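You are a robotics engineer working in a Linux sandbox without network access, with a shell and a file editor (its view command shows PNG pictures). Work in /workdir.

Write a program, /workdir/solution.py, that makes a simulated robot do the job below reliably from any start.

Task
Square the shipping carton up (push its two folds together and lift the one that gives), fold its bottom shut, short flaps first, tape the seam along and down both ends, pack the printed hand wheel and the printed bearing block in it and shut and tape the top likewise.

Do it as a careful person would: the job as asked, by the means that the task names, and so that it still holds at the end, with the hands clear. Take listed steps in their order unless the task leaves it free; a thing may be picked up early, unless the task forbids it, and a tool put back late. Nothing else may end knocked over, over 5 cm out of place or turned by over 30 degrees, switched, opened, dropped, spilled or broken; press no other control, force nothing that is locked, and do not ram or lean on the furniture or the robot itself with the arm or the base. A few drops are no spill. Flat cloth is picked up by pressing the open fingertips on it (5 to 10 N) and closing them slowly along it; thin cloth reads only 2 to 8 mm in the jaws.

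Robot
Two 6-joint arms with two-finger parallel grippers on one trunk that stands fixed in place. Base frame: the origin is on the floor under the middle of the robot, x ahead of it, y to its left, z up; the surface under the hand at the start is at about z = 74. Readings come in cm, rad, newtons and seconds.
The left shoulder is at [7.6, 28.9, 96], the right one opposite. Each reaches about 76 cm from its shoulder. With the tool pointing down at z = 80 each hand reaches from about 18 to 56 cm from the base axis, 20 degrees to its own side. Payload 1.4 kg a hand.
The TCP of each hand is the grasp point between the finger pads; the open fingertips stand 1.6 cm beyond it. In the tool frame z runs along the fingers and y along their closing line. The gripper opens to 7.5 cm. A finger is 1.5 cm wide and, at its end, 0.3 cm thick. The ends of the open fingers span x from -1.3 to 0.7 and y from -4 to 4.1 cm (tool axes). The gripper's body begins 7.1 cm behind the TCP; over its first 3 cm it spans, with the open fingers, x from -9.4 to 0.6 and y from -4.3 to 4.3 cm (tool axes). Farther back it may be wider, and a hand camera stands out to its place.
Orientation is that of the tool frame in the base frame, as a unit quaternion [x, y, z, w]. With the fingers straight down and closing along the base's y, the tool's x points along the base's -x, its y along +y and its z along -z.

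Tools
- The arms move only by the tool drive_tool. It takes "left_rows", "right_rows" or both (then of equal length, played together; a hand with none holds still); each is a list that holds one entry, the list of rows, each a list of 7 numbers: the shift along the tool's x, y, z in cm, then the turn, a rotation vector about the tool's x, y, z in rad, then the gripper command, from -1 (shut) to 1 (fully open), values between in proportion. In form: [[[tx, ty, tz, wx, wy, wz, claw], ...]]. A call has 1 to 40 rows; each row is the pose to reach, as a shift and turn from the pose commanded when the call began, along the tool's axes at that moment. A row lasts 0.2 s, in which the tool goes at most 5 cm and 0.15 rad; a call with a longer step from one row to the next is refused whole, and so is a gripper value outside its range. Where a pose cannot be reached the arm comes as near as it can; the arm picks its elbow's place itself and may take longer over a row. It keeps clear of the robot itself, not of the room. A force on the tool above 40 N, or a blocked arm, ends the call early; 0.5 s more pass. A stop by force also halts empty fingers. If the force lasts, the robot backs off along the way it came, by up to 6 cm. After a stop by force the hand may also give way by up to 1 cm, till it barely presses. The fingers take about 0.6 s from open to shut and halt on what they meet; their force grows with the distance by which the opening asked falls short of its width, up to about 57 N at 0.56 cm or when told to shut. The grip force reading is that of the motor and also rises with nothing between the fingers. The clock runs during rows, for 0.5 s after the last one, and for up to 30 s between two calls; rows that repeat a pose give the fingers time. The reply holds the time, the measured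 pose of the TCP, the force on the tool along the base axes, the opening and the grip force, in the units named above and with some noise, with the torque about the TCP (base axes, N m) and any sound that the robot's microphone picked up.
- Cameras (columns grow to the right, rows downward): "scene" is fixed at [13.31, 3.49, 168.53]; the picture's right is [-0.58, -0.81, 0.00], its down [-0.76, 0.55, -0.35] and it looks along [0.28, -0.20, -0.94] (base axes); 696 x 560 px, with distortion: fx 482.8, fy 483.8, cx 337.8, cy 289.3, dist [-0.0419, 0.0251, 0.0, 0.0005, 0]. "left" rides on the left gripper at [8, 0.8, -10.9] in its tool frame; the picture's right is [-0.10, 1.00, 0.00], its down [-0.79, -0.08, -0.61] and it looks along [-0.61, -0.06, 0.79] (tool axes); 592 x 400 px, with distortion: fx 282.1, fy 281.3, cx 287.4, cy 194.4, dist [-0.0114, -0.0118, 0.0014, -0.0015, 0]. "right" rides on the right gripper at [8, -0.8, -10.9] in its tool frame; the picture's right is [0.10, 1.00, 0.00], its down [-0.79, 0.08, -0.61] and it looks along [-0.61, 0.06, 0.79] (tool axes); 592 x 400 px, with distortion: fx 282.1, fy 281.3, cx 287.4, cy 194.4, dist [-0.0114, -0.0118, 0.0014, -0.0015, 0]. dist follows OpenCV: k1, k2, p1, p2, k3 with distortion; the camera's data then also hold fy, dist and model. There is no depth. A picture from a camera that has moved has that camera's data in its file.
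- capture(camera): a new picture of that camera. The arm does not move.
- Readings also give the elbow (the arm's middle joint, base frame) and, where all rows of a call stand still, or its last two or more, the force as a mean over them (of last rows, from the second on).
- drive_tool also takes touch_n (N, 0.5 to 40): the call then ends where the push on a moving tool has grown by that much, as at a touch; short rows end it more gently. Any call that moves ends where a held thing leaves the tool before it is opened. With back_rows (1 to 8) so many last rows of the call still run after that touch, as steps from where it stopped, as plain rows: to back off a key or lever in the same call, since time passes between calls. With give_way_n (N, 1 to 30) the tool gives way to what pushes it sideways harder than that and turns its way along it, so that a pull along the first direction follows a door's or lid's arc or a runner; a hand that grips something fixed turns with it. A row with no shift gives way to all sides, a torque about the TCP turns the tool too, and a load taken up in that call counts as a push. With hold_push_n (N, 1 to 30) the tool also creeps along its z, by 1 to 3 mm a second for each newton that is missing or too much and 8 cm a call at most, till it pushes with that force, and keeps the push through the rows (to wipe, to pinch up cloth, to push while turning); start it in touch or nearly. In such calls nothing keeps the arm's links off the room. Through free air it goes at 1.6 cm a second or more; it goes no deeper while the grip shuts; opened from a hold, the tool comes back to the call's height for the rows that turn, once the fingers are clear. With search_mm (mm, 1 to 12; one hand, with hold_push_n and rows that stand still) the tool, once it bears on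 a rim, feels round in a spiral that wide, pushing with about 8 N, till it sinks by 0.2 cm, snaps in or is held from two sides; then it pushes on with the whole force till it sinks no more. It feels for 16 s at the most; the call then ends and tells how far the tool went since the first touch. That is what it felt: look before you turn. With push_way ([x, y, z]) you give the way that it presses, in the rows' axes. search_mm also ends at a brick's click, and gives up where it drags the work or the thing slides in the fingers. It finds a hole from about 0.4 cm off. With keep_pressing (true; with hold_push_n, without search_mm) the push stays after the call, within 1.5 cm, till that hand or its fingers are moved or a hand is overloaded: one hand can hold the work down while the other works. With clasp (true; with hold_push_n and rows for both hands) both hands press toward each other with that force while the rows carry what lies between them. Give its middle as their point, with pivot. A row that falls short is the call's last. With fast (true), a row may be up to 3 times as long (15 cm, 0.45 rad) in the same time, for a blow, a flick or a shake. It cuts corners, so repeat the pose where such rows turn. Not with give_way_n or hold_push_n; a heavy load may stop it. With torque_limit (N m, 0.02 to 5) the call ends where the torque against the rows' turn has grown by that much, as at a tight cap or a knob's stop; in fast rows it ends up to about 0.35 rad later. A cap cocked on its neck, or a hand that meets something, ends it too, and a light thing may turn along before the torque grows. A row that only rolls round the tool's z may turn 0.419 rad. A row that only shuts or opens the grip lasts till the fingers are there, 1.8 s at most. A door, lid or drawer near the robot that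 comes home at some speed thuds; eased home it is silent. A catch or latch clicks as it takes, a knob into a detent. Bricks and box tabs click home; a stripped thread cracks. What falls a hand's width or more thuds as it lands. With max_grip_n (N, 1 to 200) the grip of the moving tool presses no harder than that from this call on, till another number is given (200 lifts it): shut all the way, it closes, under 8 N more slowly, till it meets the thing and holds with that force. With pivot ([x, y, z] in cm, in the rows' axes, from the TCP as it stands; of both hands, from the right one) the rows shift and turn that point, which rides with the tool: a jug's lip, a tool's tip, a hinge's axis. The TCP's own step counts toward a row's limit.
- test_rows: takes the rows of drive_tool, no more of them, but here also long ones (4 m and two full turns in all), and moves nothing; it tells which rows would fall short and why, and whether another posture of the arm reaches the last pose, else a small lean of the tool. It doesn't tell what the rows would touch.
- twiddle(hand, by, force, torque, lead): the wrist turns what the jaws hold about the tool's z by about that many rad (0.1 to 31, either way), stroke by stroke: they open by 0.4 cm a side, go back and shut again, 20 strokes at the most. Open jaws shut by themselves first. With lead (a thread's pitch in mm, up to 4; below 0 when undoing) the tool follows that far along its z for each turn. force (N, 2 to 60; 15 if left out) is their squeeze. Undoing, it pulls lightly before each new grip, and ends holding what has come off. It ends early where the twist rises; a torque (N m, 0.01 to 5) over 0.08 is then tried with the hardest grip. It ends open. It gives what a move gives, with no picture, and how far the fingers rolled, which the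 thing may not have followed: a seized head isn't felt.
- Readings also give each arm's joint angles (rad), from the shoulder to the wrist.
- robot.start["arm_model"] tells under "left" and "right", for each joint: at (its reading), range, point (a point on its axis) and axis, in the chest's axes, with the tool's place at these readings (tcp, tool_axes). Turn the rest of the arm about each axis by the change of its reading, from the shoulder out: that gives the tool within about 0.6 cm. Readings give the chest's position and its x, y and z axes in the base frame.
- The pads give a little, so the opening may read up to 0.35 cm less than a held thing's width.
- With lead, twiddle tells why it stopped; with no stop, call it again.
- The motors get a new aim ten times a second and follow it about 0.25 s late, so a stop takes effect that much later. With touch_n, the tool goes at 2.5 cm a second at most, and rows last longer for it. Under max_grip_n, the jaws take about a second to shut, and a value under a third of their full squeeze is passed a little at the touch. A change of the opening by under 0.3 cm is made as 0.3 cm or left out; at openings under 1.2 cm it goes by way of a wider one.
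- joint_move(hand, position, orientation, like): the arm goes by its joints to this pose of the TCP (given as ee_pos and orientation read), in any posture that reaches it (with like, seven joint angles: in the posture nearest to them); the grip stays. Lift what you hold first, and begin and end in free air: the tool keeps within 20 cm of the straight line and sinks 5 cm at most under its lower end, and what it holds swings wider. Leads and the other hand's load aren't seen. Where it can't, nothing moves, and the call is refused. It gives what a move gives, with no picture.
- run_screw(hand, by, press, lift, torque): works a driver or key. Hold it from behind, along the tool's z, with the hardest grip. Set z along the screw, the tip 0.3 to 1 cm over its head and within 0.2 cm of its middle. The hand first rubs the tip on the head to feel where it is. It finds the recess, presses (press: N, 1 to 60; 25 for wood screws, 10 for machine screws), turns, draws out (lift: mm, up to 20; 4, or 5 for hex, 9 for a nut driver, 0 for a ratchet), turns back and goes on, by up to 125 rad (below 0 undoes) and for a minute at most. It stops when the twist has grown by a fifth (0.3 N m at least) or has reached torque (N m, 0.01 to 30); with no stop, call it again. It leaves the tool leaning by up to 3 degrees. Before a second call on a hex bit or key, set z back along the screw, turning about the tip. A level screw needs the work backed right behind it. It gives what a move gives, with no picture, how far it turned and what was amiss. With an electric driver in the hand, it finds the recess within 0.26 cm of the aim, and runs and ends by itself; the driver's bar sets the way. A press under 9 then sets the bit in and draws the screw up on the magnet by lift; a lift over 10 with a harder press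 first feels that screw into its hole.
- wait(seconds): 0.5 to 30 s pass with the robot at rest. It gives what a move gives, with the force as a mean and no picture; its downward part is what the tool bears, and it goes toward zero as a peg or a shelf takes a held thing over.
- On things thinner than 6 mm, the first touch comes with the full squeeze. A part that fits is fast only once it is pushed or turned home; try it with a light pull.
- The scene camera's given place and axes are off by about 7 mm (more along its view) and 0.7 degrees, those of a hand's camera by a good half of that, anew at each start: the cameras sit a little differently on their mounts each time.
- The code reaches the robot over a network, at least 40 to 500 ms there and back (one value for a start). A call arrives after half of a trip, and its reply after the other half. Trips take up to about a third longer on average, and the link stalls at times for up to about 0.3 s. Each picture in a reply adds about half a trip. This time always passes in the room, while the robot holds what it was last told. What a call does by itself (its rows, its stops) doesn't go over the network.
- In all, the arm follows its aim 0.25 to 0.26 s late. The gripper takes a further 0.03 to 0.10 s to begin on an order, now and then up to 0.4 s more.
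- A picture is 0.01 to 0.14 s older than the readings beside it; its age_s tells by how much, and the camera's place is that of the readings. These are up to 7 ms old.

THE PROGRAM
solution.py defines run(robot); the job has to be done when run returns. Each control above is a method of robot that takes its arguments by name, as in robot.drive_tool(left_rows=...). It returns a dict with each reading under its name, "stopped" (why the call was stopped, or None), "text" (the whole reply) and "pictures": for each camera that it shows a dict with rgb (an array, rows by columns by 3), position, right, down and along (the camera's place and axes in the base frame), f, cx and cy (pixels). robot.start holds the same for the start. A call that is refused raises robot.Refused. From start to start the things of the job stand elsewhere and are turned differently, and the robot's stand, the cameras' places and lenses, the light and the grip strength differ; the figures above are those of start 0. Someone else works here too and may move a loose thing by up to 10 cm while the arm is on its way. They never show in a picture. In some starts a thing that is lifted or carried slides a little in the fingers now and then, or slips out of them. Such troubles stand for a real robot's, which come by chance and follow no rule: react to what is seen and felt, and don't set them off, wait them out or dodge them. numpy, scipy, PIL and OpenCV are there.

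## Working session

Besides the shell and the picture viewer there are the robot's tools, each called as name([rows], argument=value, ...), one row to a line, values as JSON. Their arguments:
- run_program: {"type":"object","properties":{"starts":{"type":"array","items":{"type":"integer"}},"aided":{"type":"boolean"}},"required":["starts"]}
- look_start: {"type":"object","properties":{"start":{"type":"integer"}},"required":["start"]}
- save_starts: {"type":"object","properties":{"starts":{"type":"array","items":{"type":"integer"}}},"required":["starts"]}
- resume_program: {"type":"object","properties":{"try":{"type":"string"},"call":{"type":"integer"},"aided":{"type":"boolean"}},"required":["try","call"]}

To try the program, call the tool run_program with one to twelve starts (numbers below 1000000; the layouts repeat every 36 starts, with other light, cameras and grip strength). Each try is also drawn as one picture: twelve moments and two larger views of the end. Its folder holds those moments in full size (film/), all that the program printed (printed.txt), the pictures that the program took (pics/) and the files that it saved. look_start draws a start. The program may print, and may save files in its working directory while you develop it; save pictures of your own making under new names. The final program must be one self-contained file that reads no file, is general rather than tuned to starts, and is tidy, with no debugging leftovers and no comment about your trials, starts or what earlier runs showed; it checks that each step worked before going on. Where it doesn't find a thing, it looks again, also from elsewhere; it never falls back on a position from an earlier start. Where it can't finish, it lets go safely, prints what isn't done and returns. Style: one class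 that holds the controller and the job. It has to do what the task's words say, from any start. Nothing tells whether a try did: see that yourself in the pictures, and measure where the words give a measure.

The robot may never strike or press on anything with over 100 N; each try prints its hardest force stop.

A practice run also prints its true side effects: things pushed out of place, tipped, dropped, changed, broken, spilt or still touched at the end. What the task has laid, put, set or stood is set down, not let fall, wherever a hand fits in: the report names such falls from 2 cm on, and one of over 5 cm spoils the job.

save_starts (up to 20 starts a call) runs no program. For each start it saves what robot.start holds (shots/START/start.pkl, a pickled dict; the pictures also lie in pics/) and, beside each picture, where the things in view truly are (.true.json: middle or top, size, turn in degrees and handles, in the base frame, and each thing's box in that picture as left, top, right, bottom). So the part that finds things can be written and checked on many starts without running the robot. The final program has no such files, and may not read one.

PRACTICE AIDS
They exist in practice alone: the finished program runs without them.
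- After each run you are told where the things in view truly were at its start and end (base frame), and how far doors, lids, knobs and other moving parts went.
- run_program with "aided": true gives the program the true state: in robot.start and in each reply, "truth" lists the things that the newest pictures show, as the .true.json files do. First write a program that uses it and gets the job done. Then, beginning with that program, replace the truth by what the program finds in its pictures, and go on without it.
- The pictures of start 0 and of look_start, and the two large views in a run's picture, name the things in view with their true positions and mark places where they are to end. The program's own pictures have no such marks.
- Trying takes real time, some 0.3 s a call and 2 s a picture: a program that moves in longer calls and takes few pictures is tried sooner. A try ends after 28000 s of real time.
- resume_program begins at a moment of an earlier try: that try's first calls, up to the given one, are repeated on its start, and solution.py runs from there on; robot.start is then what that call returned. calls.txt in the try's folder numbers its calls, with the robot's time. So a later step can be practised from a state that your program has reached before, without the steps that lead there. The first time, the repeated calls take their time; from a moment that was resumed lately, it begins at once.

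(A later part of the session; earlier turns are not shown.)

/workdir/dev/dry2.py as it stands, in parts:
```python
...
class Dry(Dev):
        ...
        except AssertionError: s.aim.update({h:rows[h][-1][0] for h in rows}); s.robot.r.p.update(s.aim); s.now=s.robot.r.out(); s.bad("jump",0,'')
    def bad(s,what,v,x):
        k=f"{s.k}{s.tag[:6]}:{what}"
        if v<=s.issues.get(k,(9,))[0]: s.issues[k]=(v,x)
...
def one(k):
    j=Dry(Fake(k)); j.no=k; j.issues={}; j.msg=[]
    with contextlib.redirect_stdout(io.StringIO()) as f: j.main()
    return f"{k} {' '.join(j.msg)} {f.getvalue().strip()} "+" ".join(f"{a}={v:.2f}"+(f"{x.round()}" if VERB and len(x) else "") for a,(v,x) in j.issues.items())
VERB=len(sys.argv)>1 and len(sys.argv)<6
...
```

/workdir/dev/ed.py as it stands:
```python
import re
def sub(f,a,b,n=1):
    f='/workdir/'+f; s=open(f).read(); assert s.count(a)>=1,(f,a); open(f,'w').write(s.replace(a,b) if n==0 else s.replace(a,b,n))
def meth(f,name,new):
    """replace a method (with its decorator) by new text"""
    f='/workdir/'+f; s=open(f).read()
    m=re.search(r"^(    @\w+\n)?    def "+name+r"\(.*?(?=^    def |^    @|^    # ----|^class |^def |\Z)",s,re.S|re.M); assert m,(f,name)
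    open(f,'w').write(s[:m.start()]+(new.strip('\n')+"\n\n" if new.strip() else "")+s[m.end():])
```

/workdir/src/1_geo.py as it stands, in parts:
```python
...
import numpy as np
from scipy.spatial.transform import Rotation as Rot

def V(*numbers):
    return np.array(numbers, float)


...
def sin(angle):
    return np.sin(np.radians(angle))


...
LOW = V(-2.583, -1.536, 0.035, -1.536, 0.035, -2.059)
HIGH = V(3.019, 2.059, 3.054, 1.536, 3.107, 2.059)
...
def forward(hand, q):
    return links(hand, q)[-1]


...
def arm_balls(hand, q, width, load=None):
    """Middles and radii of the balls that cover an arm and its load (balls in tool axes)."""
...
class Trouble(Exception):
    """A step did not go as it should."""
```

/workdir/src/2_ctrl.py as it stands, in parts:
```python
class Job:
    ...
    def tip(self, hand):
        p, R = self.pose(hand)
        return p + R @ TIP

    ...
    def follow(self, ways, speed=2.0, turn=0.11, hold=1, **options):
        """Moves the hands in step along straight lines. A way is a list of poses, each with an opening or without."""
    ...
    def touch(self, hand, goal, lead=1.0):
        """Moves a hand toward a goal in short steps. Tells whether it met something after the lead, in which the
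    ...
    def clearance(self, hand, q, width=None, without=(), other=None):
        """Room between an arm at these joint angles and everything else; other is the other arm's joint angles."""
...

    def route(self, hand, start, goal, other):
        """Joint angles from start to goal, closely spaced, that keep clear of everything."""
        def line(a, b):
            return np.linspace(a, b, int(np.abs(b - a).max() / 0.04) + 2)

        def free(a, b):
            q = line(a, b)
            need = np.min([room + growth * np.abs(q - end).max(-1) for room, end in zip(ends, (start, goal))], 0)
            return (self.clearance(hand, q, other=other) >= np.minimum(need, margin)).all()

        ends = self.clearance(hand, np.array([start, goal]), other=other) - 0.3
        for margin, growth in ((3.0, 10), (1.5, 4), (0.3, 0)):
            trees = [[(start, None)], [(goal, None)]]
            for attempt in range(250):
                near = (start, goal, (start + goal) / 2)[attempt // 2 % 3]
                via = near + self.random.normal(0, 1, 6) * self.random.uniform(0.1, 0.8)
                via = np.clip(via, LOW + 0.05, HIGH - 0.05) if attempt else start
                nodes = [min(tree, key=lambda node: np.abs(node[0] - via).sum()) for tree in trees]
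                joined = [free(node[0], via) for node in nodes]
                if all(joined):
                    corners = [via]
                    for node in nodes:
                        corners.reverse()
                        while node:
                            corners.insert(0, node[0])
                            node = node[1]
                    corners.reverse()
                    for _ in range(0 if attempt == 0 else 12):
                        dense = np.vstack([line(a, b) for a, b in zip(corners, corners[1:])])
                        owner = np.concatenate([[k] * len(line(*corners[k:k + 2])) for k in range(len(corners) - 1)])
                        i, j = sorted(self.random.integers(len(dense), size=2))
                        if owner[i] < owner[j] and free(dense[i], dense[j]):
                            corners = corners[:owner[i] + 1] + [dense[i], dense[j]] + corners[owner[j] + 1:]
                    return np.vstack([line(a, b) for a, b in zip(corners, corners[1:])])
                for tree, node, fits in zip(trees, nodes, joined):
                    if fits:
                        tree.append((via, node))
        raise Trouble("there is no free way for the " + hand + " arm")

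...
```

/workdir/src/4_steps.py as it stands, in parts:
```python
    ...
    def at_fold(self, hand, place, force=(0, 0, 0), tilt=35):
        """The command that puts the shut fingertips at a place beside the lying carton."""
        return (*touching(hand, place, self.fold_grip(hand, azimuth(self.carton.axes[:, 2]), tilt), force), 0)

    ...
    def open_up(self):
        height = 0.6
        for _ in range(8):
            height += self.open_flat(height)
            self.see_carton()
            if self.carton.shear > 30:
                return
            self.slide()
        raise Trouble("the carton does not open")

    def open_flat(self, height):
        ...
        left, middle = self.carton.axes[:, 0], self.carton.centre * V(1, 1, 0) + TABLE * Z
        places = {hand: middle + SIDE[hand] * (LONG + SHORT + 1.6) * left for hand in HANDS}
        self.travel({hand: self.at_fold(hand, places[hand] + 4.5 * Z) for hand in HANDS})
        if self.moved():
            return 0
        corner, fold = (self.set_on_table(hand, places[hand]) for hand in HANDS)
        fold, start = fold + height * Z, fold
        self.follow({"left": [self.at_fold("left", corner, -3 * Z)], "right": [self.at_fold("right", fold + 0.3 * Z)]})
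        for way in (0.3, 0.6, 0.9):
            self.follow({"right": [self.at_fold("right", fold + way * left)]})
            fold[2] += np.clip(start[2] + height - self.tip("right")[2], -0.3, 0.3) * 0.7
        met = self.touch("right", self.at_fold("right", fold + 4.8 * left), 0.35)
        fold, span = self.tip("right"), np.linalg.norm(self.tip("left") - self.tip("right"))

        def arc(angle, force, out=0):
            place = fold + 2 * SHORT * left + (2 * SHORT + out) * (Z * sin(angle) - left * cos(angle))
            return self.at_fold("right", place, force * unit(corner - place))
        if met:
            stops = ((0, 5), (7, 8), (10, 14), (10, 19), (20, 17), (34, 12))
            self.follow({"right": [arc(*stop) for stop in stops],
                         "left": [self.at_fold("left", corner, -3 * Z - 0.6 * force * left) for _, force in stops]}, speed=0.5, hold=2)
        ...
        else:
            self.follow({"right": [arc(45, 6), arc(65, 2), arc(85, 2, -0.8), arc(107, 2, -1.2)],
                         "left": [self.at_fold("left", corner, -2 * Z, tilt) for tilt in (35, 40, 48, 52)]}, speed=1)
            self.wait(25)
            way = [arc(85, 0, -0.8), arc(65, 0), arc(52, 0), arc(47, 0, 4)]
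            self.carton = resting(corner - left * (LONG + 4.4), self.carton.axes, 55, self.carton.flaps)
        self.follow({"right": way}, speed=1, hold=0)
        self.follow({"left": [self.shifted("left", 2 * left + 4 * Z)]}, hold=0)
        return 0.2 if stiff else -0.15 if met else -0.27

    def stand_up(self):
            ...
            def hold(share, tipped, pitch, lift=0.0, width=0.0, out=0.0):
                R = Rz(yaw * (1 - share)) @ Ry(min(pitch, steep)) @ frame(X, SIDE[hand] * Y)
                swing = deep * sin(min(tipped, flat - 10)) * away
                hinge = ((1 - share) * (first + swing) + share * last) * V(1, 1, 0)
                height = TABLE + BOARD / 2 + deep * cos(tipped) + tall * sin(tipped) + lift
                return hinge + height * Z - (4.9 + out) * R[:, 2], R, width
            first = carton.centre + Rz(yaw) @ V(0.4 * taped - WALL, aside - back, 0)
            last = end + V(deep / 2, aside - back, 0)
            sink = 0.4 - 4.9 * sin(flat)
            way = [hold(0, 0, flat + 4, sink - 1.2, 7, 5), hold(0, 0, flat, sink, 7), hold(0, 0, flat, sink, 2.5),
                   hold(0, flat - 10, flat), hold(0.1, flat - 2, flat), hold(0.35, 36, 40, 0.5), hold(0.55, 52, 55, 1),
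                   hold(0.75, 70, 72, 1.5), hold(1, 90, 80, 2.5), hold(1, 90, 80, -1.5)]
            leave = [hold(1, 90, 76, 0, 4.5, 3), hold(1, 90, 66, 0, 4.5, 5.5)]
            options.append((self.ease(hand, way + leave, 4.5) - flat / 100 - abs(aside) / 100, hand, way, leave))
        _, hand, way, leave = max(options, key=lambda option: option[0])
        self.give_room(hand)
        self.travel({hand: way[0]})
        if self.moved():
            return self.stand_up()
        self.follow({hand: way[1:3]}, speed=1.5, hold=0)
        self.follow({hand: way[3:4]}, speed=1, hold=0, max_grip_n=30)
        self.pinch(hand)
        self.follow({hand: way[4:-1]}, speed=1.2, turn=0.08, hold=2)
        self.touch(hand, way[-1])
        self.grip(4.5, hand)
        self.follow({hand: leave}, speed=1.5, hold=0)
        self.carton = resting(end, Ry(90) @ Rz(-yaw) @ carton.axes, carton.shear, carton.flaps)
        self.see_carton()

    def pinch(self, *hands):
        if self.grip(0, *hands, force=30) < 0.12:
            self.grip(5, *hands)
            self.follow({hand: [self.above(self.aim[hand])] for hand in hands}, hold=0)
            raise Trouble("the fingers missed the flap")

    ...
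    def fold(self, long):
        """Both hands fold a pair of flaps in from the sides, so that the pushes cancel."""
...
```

View /tmp/a.png

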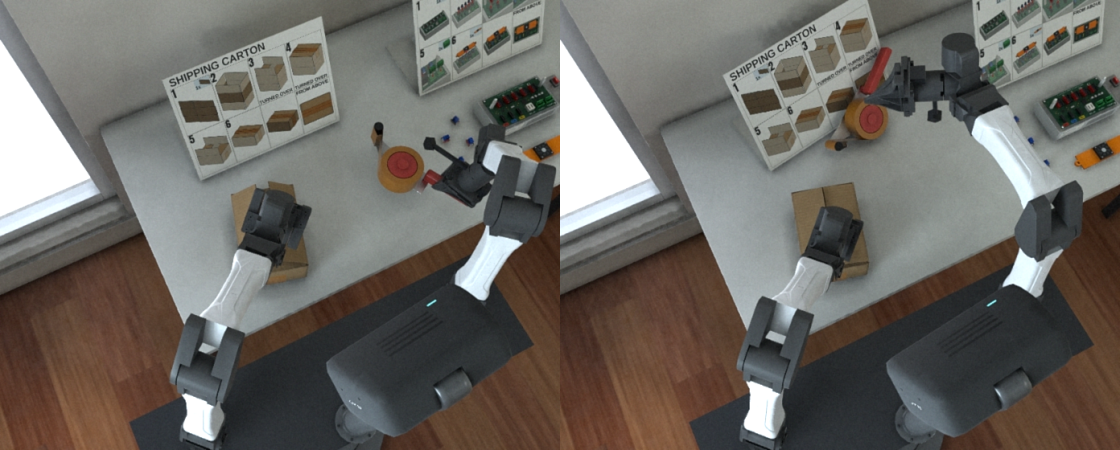

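```bash
cd /workdir && python3 - <<'E'
import sys; sys.path.insert(0,'dev')
from ed import *
sub('src/1_geo.py',"from scipy.spatial","from scipy.optimize import minimize\nfrom scipy.spatial")
F='src/2_ctrl.py'
meth(F,'route','''
    def route(self, hand, start, goal, other):
        """Joint angles from start to goal, closely spaced: a straight line, bowed so that it keeps clear of everything."""
        ends = self.clearance(hand, np.array([start, goal]), other=other) - 0.2

        def path(bows, step):
            share = np.linspace(0, 1, int(np.abs(goal - start).max() / step) + 8)[:, None]
            return start + share * (goal - start) + np.sin(np.pi * share * V(1, 2)) @ np.reshape(bows, (-1, 2, 6))

        def lack(q, margin, growth):
            need = np.min([room + growth * np.abs(q - end).max(-1) for room, end in zip(ends, (start, goal))], 0)
            beyond = np.maximum(LOW + 0.01 - q, q - HIGH + 0.01).max(-1)
            return np.maximum(np.minimum(need, margin) - self.clearance(hand, q, other=other), 0) + 30 * np.maximum(beyond, 0)

        def cost(bows):
            q = path(bows, 0.12)
            middles = arm_balls(hand, q, self.width[hand], self.load[hand])[0][..., 12:, :]
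            length = np.linalg.norm(np.diff(middles, axis=1), axis=-1).sum(1).mean(-1)
            return length + 0.5 * middles[..., -1, 2].max(1) + 8 * (lack(q, 3, 15) ** 2).sum(1)

        def slope(bows):
            costs = cost(bows + np.vstack([np.zeros(12), 0.005 * np.eye(12)]))
            return costs[0], (costs[1:] - costs[0]) / 0.005
        if lack(path(np.zeros(12), 0.04), 3, 15).max() < 0.3:
            return path(np.zeros(12), 0.04)[0]
        for spread, margin in ((0, 2), (0.2, 2), (0.35, 1.2), (0.5, 1.2), (0.35, 0.3), (0.7, 0.3), (0.7, 0)):
            tries = self.random.normal(0, spread, (60 if spread else 1, 12)) * np.repeat((1, 0.4), 6)
            bows = minimize(slope, tries[np.argmin(cost(tries))], jac=True, method="L-BFGS-B", options={"maxfun": 25}).x
            if lack(path(bows, 0.04), margin, 3 * margin).max() < 0.3:
                return np.clip(path(bows, 0.04)[0], LOW, HIGH)
        raise Trouble("there is no free way for the " + hand + " arm")
''')
F='src/4_steps.py'
sub(F,"way = [hold(0, 0, flat + 4, sink - 1.2, 7, 5),","way = [hold(0, 0, flat + 10, sink - 1.5, 7, 8.5), hold(0, 0, flat + 4, sink - 1.2, 7, 5),")
sub(F,'''        self.follow({hand: way[1:3]}, speed=1.5, hold=0)
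        self.follow({hand: way[3:4]}, speed=1, hold=0, max_grip_n=30)
        self.pinch(hand)
        self.follow({hand: way[4:-1]}''','''        self.follow({hand: way[1:4]}, speed=1.5, hold=0)
        self.follow({hand: way[4:5]}, speed=1, hold=0, max_grip_n=30)
        self.pinch(hand)
        self.follow({hand: way[5:-1]}''')
sub(F,'''        for way in (0.3, 0.6, 0.9):
            self.follow({"right": [self.at_fold("right", fold + way * left)]})
            fold[2] += np.clip(start[2] + height - self.tip("right")[2], -0.3, 0.3) * 0.7
        met = self.touch("right", self.at_fold("right", fold + 4.8 * left), 0.35)
''','''        for way in np.arange(0.35, 5.5, 0.35):
            self.follow({"right": [self.at_fold("right", fold + way * left)]}, hold=2)
            met = way > 1 and V(*self.now["right_wrist_force"]) @ left < -4
            if met:
                break
            fold[2] += np.clip(start[2] + height - self.tip("right")[2], -0.3, 0.3) * 0.6
''')
sub(F,"        height = 0.6\n","        height = 0.8\n")
sub(F,"return 0.2 if stiff else -0.15 if met else -0.27","return 0.15 if stiff else -0.1 if met else -0.23")
sub('dev/dry2.py',"    def bad(s,what","""    def route(s,h,a,b,o):
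        t=time.time(); q=super().route(h,a,b,o); s.rt=getattr(s,'rt',0)+time.time()-t
        z=forward(h,q)[0][:,2]; c=s.clearance(h,q,other=o)
        if s.load[h] is not None and z.max()>max(z[0],z[-1])+4: s.bad(h[0]+"high",-z.max(),'')
        if c.min()<min(c[0],c[-1],2)-.7: s.bad(h[0]+"tight",c.min(),'')
        return q
    def bad(s,what""")
sub('dev/dry2.py',"return f\"{k} {' '.join(j.msg)} ","return f\"{k} rt{j.rt:.0f} ")
E
time python3 dev/dry2.py | cut -c1-200 | sed 's/DONE 22.*real [0-9]*/ok/; s/st [0-9,-]* [0-9,-]*//'
```

```text
0 rt2  FAIL 5 square call 55: Trouble('a pose is out of reach') @ square:80 > twist:910 > travel:1335 > travel:398 4stand :rtrunk=-4.54 4stand :rq4=-0.03
1 rt1  FAIL 5 square call 55: Trouble('a pose is out of reach') @ square:80 > twist:910 > travel:1335 > travel:398 4stand :rtrunk=-5.60 4stand :rq4=-0.08
2 rt3  FAIL 5 square call 47: Trouble('a pose is out of reach') @ square:80 > twist:910 > travel:1335 > travel:398 4stand :rtrunk=-5.10
3 rt0  FAIL 4 stand up call 45: Trouble('a pose is out of reach') @ stand_up:807 > travel:1335 > travel:398 
4 rt3  FAIL 5 square call 56: Trouble('a pose is out of reach') @ square:80 > twist:910 > travel:1335 > travel:398 4stand :rtrunk=-8.44 4stand :rq4=-0.07 4stand :rtable=-2.65
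5 rt2  FAIL 5 square call 56: Trouble('a pose is out of reach') @ square:80 > twist:910 > travel:1335 > travel:398 4stand :rtrunk=-4.72 4stand :rq4=-0.14 4stand :rtable=-0.61
6 rt2  FAIL 5 square call 56: Trouble('a pose is out of reach') @ square:80 > twist:910 > travel:1335 > travel:398 4stand :rtrunk=-4.70 4stand :rq4=-0.13 4stand :rtable=-0.45
7 rt3  FAIL 5 square call 55: Trouble('a pose is out of reach') @ square:80 > twist:910 > travel:1335 > travel:398 4stand :rtrunk=-6.43 4stand :rq4=-0.13 4stand :rtable=-1.46
8 rt2  FAIL 5 square call 55: Trouble('a pose is out of reach') @ square:80 > twist:910 > travel:1335 > travel:398 4stand :rtrunk=-4.49 4stand :rq4=-0.00
9 rt1  FAIL 5 square call 55: Trouble('a pose is out of reach') @ square:80 > twist:910 > travel:1335 > travel:398 4stand :rtrunk=-7.36 4stand :rq4=-0.07 4stand :rtable=-1.58
10 rt3  FAIL 5 square call 47: Trouble('a pose is out of reach') @ square:80 > twist:910 > travel:1335 > travel:398 4stand :rtrunk=-4.54 4stand :rq4=-0.03
11 rt0  FAIL 4 stand up call 37: Trouble('a pose is out of reach') @ stand_up:807 > travel:1335 > travel:398 
12 rt3  FAIL 5 square call 47: Trouble('a pose is out of reach') @ square:80 > twist:910 > travel:1335 > travel:398 4stand :rtrunk=-6.07 4stand :rq4=-0.01 4stand :rtable=-0.72
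13 rt3  FAIL 5 square call 47: Trouble('a pose is out of reach') @ square:80 > twist:910 > travel:1335 > travel:398 4stand :rtrunk=-6.07 4stand :rq4=-0.01 4stand :rtable=-0.72
14 rt2  FAIL 5 square call 39: Trouble('a pose is out of reach') @ square:80 > twist:910 > travel:1335 > travel:398 4stand :rtrunk=-8.02 4stand :rq4=-0.04 4stand :rtable=-1.52
15 rt2  FAIL 5 square call 39: Trouble('a pose is out of reach') @ square:80 > twist:910 > travel:1335 > travel:398 4stand :rtrunk=-6.07 4stand :rq4=-0.01 4stand :rtable=-0.72
16 rt2  FAIL 5 square call 55: Trouble('a pose is out of reach') @ square:80 > twist:910 > travel:1335 > travel:398 4stand :rtrunk=-4.58 4stand :rq4=-0.06
17 rt1  FAIL 4 stand up call 46: Trouble('a pose is out of reach') @ stand_up:807 > travel:1335 > travel:398 
18 rt2  FAIL 5 square call 55: Trouble('a pose is out of reach') @ square:80 > twist:910 > travel:1335 > travel:398 4stand :rtrunk=-4.49 4stand :rq4=-0.00
19 rt3  FAIL 5 square call 55: Trouble('a pose is out of reach') @ square:80 > twist:910 > travel:1335 > travel:398 4stand :rtrunk=-4.58 4stand :rq4=-0.06
20 rt3  FAIL 5 square call 55: Trouble('a pose is out of reach') @ square:80 > twist:910 > travel:1335 > travel:398 4stand :rtrunk=-4.70 4stand :rq4=-0.13 4stand :rtable=-0.45
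21 rt2  FAIL 5 square call 55: Trouble('a pose is out of reach') @ square:80 > twist:910 > travel:1335 > travel:398 4stand :rtrunk=-8.53 4stand :rq4=-0.12 4stand :rtable=-3.33
22 rt2  FAIL 5 square call 47: Trouble('a pose is out of reach') @ square:80 > twist:910 > travel:1335 > travel:398 4stand :rtrunk=-3.58 4stand :rq4=-0.01
23 rt1  FAIL 5 square call 47: Trouble('a pose is out of reach') @ square:80 > twist:910 > travel:1335 > travel:398 4stand :rtrunk=-7.22 4stand :rq4=-0.02 4stand :rtable=-1.52
24 rt2  FAIL 5 square call 47: Trouble('a pose is out of reach') @ square:80 > twist:910 > travel:1335 > travel:398 4stand :rtrunk=-4.56 4stand :rq4=-0.02
25 rt2  FAIL 5 square call 56: Trouble('a pose is out of reach') @ square:80 > twist:910 > travel:1335 > travel:398 4stand :rtrunk=-4.63 4stand :rq4=-0.09 4stand :rtable=0.11
26 rt0  FAIL 4 stand up call 45: Trouble('a pose is out of reach') @ stand_up:807 > travel:1335 > travel:398 
27 rt2  FAIL 5 square call 55: Trouble('a pose is out of reach') @ square:80 > twist:910 > travel:1335 > travel:398 4stand :rtrunk=-7.36 4stand :rq4=-0.07 4stand :rtable=-1.58
28 rt2  FAIL 5 square call 55: Trouble('a pose is out of reach') @ square:80 > twist:910 > travel:1335 > travel:398 4stand :rtrunk=-7.22 4stand :rq4=-0.02 4stand :rtable=-1.52
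29 rt2  FAIL 5 square call 47: Trouble('a pose is out of reach') @ square:80 > twist:910 > travel:1335 > travel:398 4stand :rtrunk=-7.29 4stand :rq4=-0.05 4stand :rtable=-1.52
30 rt2  FAIL 5 square call 47: Trouble('a pose is out of reach') @ square:80 > twist:910 > travel:1335 > travel:398 4stand :rtrunk=-4.54 4stand :rq4=-0.03
31 rt2  FAIL 5 square call 47: Trouble('a pose is out of reach') @ square:80 > twist:910 > travel:1335 > travel:398 4stand :rtrunk=-7.36 4stand :rq4=-0.07 4stand :rtable=-1.58
32 rt2  FAIL 5 square call 55: Trouble('a pose is out of reach') @ square:80 > twist:910 > travel:1335 > travel:398 4stand :rtrunk=-4.49 4stand :rq4=-0.00
33 rt2  FAIL 5 square call 55: Trouble('a pose is out of reach') @ square:80 > twist:910 > travel:1335 > travel:398 4stand :rtrunk=-10.95 4stand :rtable=-2.35 4stand :rq4=-0.01
34 rt2  FAIL 5 square call 55: Trouble('a pose is out of reach') @ square:80 > twist:910 > travel:1335 > travel:398 4stand :rtrunk=-4.70 4stand :rq4=-0.13 4stand :rtable=-0.45
35 rt1  FAIL 5 square call 55: Trouble('a pose is out of reach') @ square:80 > twist:910 > travel:1335 > travel:398 4stand :rtrunk=-4.54 4stand :rq4=-0.03
real	1m26.338s
user	2m45.402s
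sys	0m3.439s
```

```bash
cd /workdir; wc -l src/*.py dev/*.py; cat src/1_geo.py
```

```text
   249 src/1_geo.py
   178 src/2_ctrl.py
    36 src/3_see.py
   536 src/4_steps.py
   266 src/5_tape.py
   260 dev/base.py
    18 dev/build.py
    14 dev/cp.py
   161 dev/devx.py
    26 dev/dry.py
    90 dev/dry2.py
     8 dev/e1.py
    13 dev/e10.py
    22 dev/e11.py
    25 dev/e12.py
    23 dev/e13.py
    15 dev/e14.py
    30 dev/e15.py
    22 dev/e16.py
    33 dev/e17.py
    13 dev/e18.py
    32 dev/e19.py
    23 dev/e2.py
    27 dev/e20.py
    16 dev/e21.py
     9 dev/e2b.py
    17 dev/e2c.py
    18 dev/e2d.py
    21 dev/e3.py
    14 dev/e3b.py
    21 dev/e3c.py
    13 dev/e4.py
    22 dev/e5.py
    18 dev/e6.py
    16 dev/e7.py
    16 dev/e8.py
    15 dev/e9.py
     8 dev/ed.py
    23 dev/edges.py
     5 dev/env.py
     9 dev/film.py
    18 dev/last.py
    21 dev/lay.py
    19 dev/lg.py
    17 dev/mk.py
    11 dev/mont.py
   443 dev/old_steps_lean.py
    29 dev/s1.py
    20 dev/s2.py
    21 dev/s3.py
     9 dev/s4.py
    14 dev/top.py
    27 dev/x1.py
    17 dev/x2.py
  3047 total
"""Squares up a flat shipping carton, shuts and tapes its bottom, packs two printed parts and shuts and tapes the top.

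Lengths are in cm, forces in N, angles in degrees (joint angles in rad). A pose is (position, axes) in the base frame.
"""
import re
from collections import namedtuple
from itertools import product

import cv2
import numpy as np
from scipy.optimize import minimize
from scipy.spatial.transform import Rotation as Rot


def V(*numbers):
    return np.array(numbers, float)


def unit(v):
    return np.asarray(v, float) / np.linalg.norm(v)


def sin(angle):
    return np.sin(np.radians(angle))


def cos(angle):
    return np.cos(np.radians(angle))


def wrap(angle, period=360):
    return (angle + period / 2) % period - period / 2


def heading(angle):
    return V(cos(angle), sin(angle), 0)


def azimuth(v):
    return np.degrees(np.arctan2(v[1], v[0]))


def spin(axis, rad):
    """Rotation matrices about a coordinate axis, one for each angle."""
    i, j = (axis + 1) % 3, (axis + 2) % 3
    R = np.zeros(np.shape(rad) + (3, 3))
    R[..., axis, axis] = 1
    R[..., i, i] = R[..., j, j] = np.cos(rad)
    R[..., j, i] = np.sin(rad)
    R[..., i, j] = -R[..., j, i]
    return R


def Rx(angle):
    return spin(0, np.radians(angle))


def Ry(angle):
    return spin(1, np.radians(angle))


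def Rz(angle):
    return spin(2, np.radians(angle))


def frame(z, x):
    """Axes with this z, and with an x as near to the given one as can be."""
    z = unit(z)
    x = unit(x - z * (z @ x))
    return np.column_stack([x, np.cross(z, x), z])


def leaning(toward, tilt):
    """Fingers that point down and lean toward a level direction, with the camera under them."""
    return frame(toward * sin(tilt) - Z * cos(tilt), -toward)


def between(a, b, share):
    turn = Rot.from_matrix(a[1].T @ b[1]).as_rotvec()
    return a[0] + share * (b[0] - a[0]), a[1] @ Rot.from_rotvec(share * turn).as_matrix()


def apart(a, b):
    """Distance and angle (rad) between two poses."""
    return np.linalg.norm(a[0] - b[0]), np.arccos(np.clip((np.trace(a[1].T @ b[1]) - 1) / 2, -1, 1))


def box_distance(points, box):
    centre, R, half = box
    d = np.abs((points - centre) @ R) - half
    return np.linalg.norm(np.maximum(d, 0), axis=-1) + np.minimum(d.max(-1), 0)


X, Y, Z = np.eye(3)
DOWN = leaning(X, 0)
TABLE = 74.0

# The arms. The left one is the mirror image of the right one.
HANDS = ("left", "right")
SIDE = {"left": 1.0, "right": -1.0}
OTHER = {"left": "right", "right": "left"}
SHOULDER = V(6, -30, 96)
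LOW = V(-2.583, -1.536, 0.035, -1.536, 0.035, -2.059)
HIGH = V(3.019, 2.059, 3.054, 1.536, 3.107, 2.059)
STIFFNESS = V(296, 320, 320, 8.8, 8.8, 8.8)  # N m per rad, from the command to the true joint
FLEX = 0.25  # give that the readings don't show, as a share of that which they show
TIP = V(0, 0, 1.6)
TRUNK = (V(2, 0, 60), np.eye(3), V(15, 45, 29))
POST, POST_RADIUS = V(-6.4, 0), 5.5
# Balls (x, y, z, radius) that cover the upper arm, the forearm, the wrist, the hand and a shut finger.
BALLS = [np.array(balls, float) for balls in (
    [(0, 0, 7, 5), (0, 0, 13, 4.5), (0, 0, 19, 4.5), (0, 0, 26.4, 5.5)],
    [(4, 0, 5, 5), (10, 0, 6, 4), (15, 0, 6, 3.8), (20, 0, 6, 3.8), (24.5, 0, 6, 4.5)],
    [(3.7, 0, 3, 4.2), (7.4, 0, 0, 3.8), (7.4, 0, 6, 3.8)],
    [(-4.4, 0, -13.5, 3.4), (-4.4, 0, -10.3, 3.2), (-8.2, 0, -9, 2), (-1.5, 2.4, -7.5, 2.3), (-1.5, -2.4, -7.5, 2.3),
     (-4.5, 2.6, -7.5, 2.2), (-4.5, -2.6, -7.5, 2.2), (-7.4, 2.4, -7.2, 2.3), (-7.4, -2.4, -7.2, 2.3),
     (0.5, 0, -12.3, 1.5), (3, 0, -12.3, 1.5), (5.5, 0, -12.3, 1.5), (8.4, -0.8, -12.2, 2.2)],
    [(0, 0.2, 0.9, 0.8), (-0.4, 0.4, -0.7, 1.2), (-1.2, 0.7, -2.6, 1.7), (-1.2, 1.1, -5, 1.8), (-3.4, 1.1, -4.4, 1.8),
     (-6.6, 1.1, -5.9, 1.8)])]
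RADII = np.concatenate([balls[:, 3] for balls in BALLS + BALLS[-1:]])
CAMERA_BALL = sum(map(len, BALLS[:4])) - 1


def links(hand, q):
    """Frames of upper arm, forearm, wrist and tool for joint angles of shape (..., 6)."""
    q = np.moveaxis(np.asarray(q, float), -1, 0)
    R0 = spin(2, q[0])
    p1, R1 = SHOULDER + R0 @ V(2, 0, 0), R0 @ spin(1, q[1])
    p2, R2 = p1 + R1 @ V(0, 0, 26.4), R1 @ spin(1, q[2] - np.pi / 2)
    p3, R3 = p2 + R2 @ V(24.5, 0, 6), R2 @ spin(1, q[3])
    R4 = R3 @ spin(2, np.pi / 2 - q[4]) @ spin(0, q[5]) @ Ry(90)
    p4 = p3 + R3 @ V(7.4, 0, 0) + R4 @ V(4.4, 0, 16.63)
    mirror = V(1, -SIDE[hand], 1)
    return [(p * mirror, R * np.outer(mirror, mirror)) for p, R in ((p1, R1), (p2, R2), (p3, R3), (p4, R4))]


def forward(hand, q):
    return links(hand, q)[-1]


def inverse(hand, pose):
    """Joint angles for a pose, and the room (rad) that is left to their limits: below 0 it is out of reach."""
    mirror = V(1, -SIDE[hand], 1)
    p, R = pose[0] * mirror, pose[1] * np.outer(mirror, mirror)
    wrist = p - R @ V(4.4, 0, 16.63) - SHOULDER
    q1 = np.arctan2(wrist[1], wrist[0])
    A = spin(2, -q1) @ R
    yaw = np.arcsin(np.clip(A[1, 2], -1, 1))
    pitch = (np.arctan2(-A[2, 2], A[0, 2]) + np.pi / 2) % (2 * np.pi) - np.pi / 2
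    B = (spin(1, pitch) @ spin(2, yaw)).T @ A
    out, up = np.hypot(*wrist[:2]) - 2 - 7.4 * np.cos(pitch), wrist[2] + 7.4 * np.sin(pitch)
    upper, fore, span = 26.4, np.hypot(24.5, 6), np.hypot(out, up)
    bend = np.arccos(np.clip((span ** 2 - upper ** 2 - fore ** 2) / (2 * upper * fore), -1, 1))
    q2 = np.arctan2(out, up) - np.arctan2(fore * np.sin(bend), upper + fore * np.cos(bend))
    q3 = bend + np.arctan2(6, 24.5)
    q = V(q1, q2, q3, pitch - q2 - q3 + np.pi / 2, np.pi / 2 - yaw, np.arctan2(B[2, 1], B[1, 1]))
    return q, min((q - LOW).min(), (HIGH - q).min(), (upper + fore - span) / 10)


def pushing(hand, pose, *loads):
    """The command under which the soft arm rests at this pose and exerts the loads: (point in tool axes, force)."""
    q = inverse(hand, pose)[0]
    p, R = forward(hand, q + 1e-5 * np.vstack([np.zeros(6), np.eye(6)]))
    for point, force in loads:
        moved = p + R @ point
        q = q + (moved[1:] - moved[0]) @ force * 1e3 / STIFFNESS
    return forward(hand, q)


def touching(hand, place, R, force=(0, 0, 0), tip=TIP):
    """The command that puts the fingertips at a place, pushing with a force."""
    pose = (place - R @ tip, R)
    return pushing(hand, pose, (tip, force)) if np.any(force) and inverse(hand, pose)[1] > -0.1 else pose


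def arm_balls(hand, q, width, load=None):
    """Middles and radii of the balls that cover an arm and its load (balls in tool axes)."""
    mirror = V(1, -SIDE[hand], 1)
    finger = BALLS[4][:, :3] + V(0, width / 2, 0)
    tool = [BALLS[3][:, :3] * mirror, finger, finger * V(1, -1, 1)] + ([] if load is None else [load[:, :3]])
    local = [balls[:, :3] * mirror for balls in BALLS[:3]] + [np.vstack(tool)]
    middles = [p[..., None, :] + points @ np.swapaxes(R, -1, -2) for (p, R), points in zip(links(hand, q), local)]
    return np.concatenate(middles, -2), RADII if load is None else np.r_[RADII, load[:, 3]]


# The carton. Its axes run along the long walls, across them and from bottom to top. Shear is the angle between
# the walls; flaps are the angles of the bottom short, bottom long, top short and top long flaps (90 is shut).
Carton = namedtuple("Carton", "centre axes shear flaps")
LONG, SHORT, WALL, FLAP, BOARD = 10.68, 7.68, 4.8, 7.6, 0.35
LYING = np.column_stack([Y, Z, X])
BOTTOM_UP = np.column_stack([X, -Y, -Z])


def panels(carton):
    """Corners of the four walls and the eight flaps."""
    across = V(-cos(carton.shear), sin(carton.shear), 0)
    posts = [LONG * a * X + SHORT * b * across for a, b in ((-1, -1), (1, -1), (1, 1), (-1, 1))]
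    flaps = np.broadcast_to(np.reshape(carton.flaps, (2, -1))[:, [1, 0, -1, -2]], (2, 4))
    quads = []
    for k in range(4):
        a, b = posts[k], posts[(k + 1) % 4]
        along, half = unit(b - a), WALL - 0.4 * (k % 2)
        quads.append([a - half * Z, b - half * Z, b + half * Z, a + half * Z])
        for end, angle in zip((-Z, Z), flaps[:, k]):
            c, d = a + 0.3 * along + half * end, b - 0.3 * along + half * end
            out = FLAP * (cos(angle) * end + sin(angle) * np.cross(Z, along))
            quads.append([c, d, d + out, c + out])
    return carton.centre + np.array(quads) @ carton.axes.T


def resting(place, axes, shear, flaps):
    """A carton that rests on the table."""
    carton = Carton(V(place[0], place[1], 0), axes, shear, V(*flaps))
    return carton._replace(centre=carton.centre + Z * (TABLE + BOARD / 2 - panels(carton)[..., 2].min()))


def carton_box(carton):
    local = (panels(carton).reshape(-1, 3) - carton.centre) @ carton.axes
    low, high = local.min(0) - BOARD / 2, local.max(0) + BOARD / 2
    return carton.centre + carton.axes @ (low + high) / 2, carton.axes, (high - low) / 2


# Loose things lie at a middle and a yaw. The gun's axes run to its nose, to the left of that and up as it lies.
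Thing = namedtuple("Thing", "centre yaw")
PARTS = ("block", "wheel")
SIZE = {"block": V(7.2, 2.8, 3.4), "wheel": V(5.1, 5.1, 3.0), "gun": V(30.7, 12.5, 5.8)}
GUN_BALLS = np.array([(3.6, 0.75, 0, 6), (-13, -1.85, 0, 3), (-9, -1.85, 0, 3), (-4.5, -1.85, 0, 3),
                      (10.3, -2.5, 0, 3), (13.6, -4, 1.4, 2.2), (13.6, -4, -1.4, 2.2)])
GUN_GRIP = V(-6.5, -1.85, -0.5)
GUN_HOLD = Ry(-10) @ DOWN @ Rz(180)  # the tool's axes in the gun's while taping
GUN_WEIGHT, GUN_MIDDLE = 4.3, V(1.5, 0, 0)
ROLLER, ROLLER_RADIUS = V(14.15, -5.05, 0), 1.2
REACH = LONG + 2.2  # from the carton's middle to the roller on an end wall
# The roller's outermost places (along, beside and over the seam) and the gun's pitch there.
FAR_WAY = ((7.5, -14, -3, 86), (15, 0, -3, 88), (13, 0, -5.2, 88), (13.5, 0, 3, 86), (7.6, 0, 1.2, 82))
NEAR_WAY = ((-7.7, 0, 1.2, 48), (-14.5, 0, -1, 36), (-13, 0, -5.2, 36))
ASIDE = (0, 0.8, -0.8, 1.5, -1.5)  # where to try beside the seam if the tape doesn't take


def thing_balls(name, thing):
    balls = {"gun": GUN_BALLS, "wheel": np.array([(0, 0, -0.5, 2.8)]),
             "block": np.array([(-2, 0, -0.5, 2.1), (0, 0, 0, 2), (2, 0, -0.5, 2.1)])}[name]
    return np.column_stack([thing.centre + balls[:, :3] @ Rz(thing.yaw).T, balls[:, 3]])


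class Trouble(Exception):
    """A step did not go as it should."""
```

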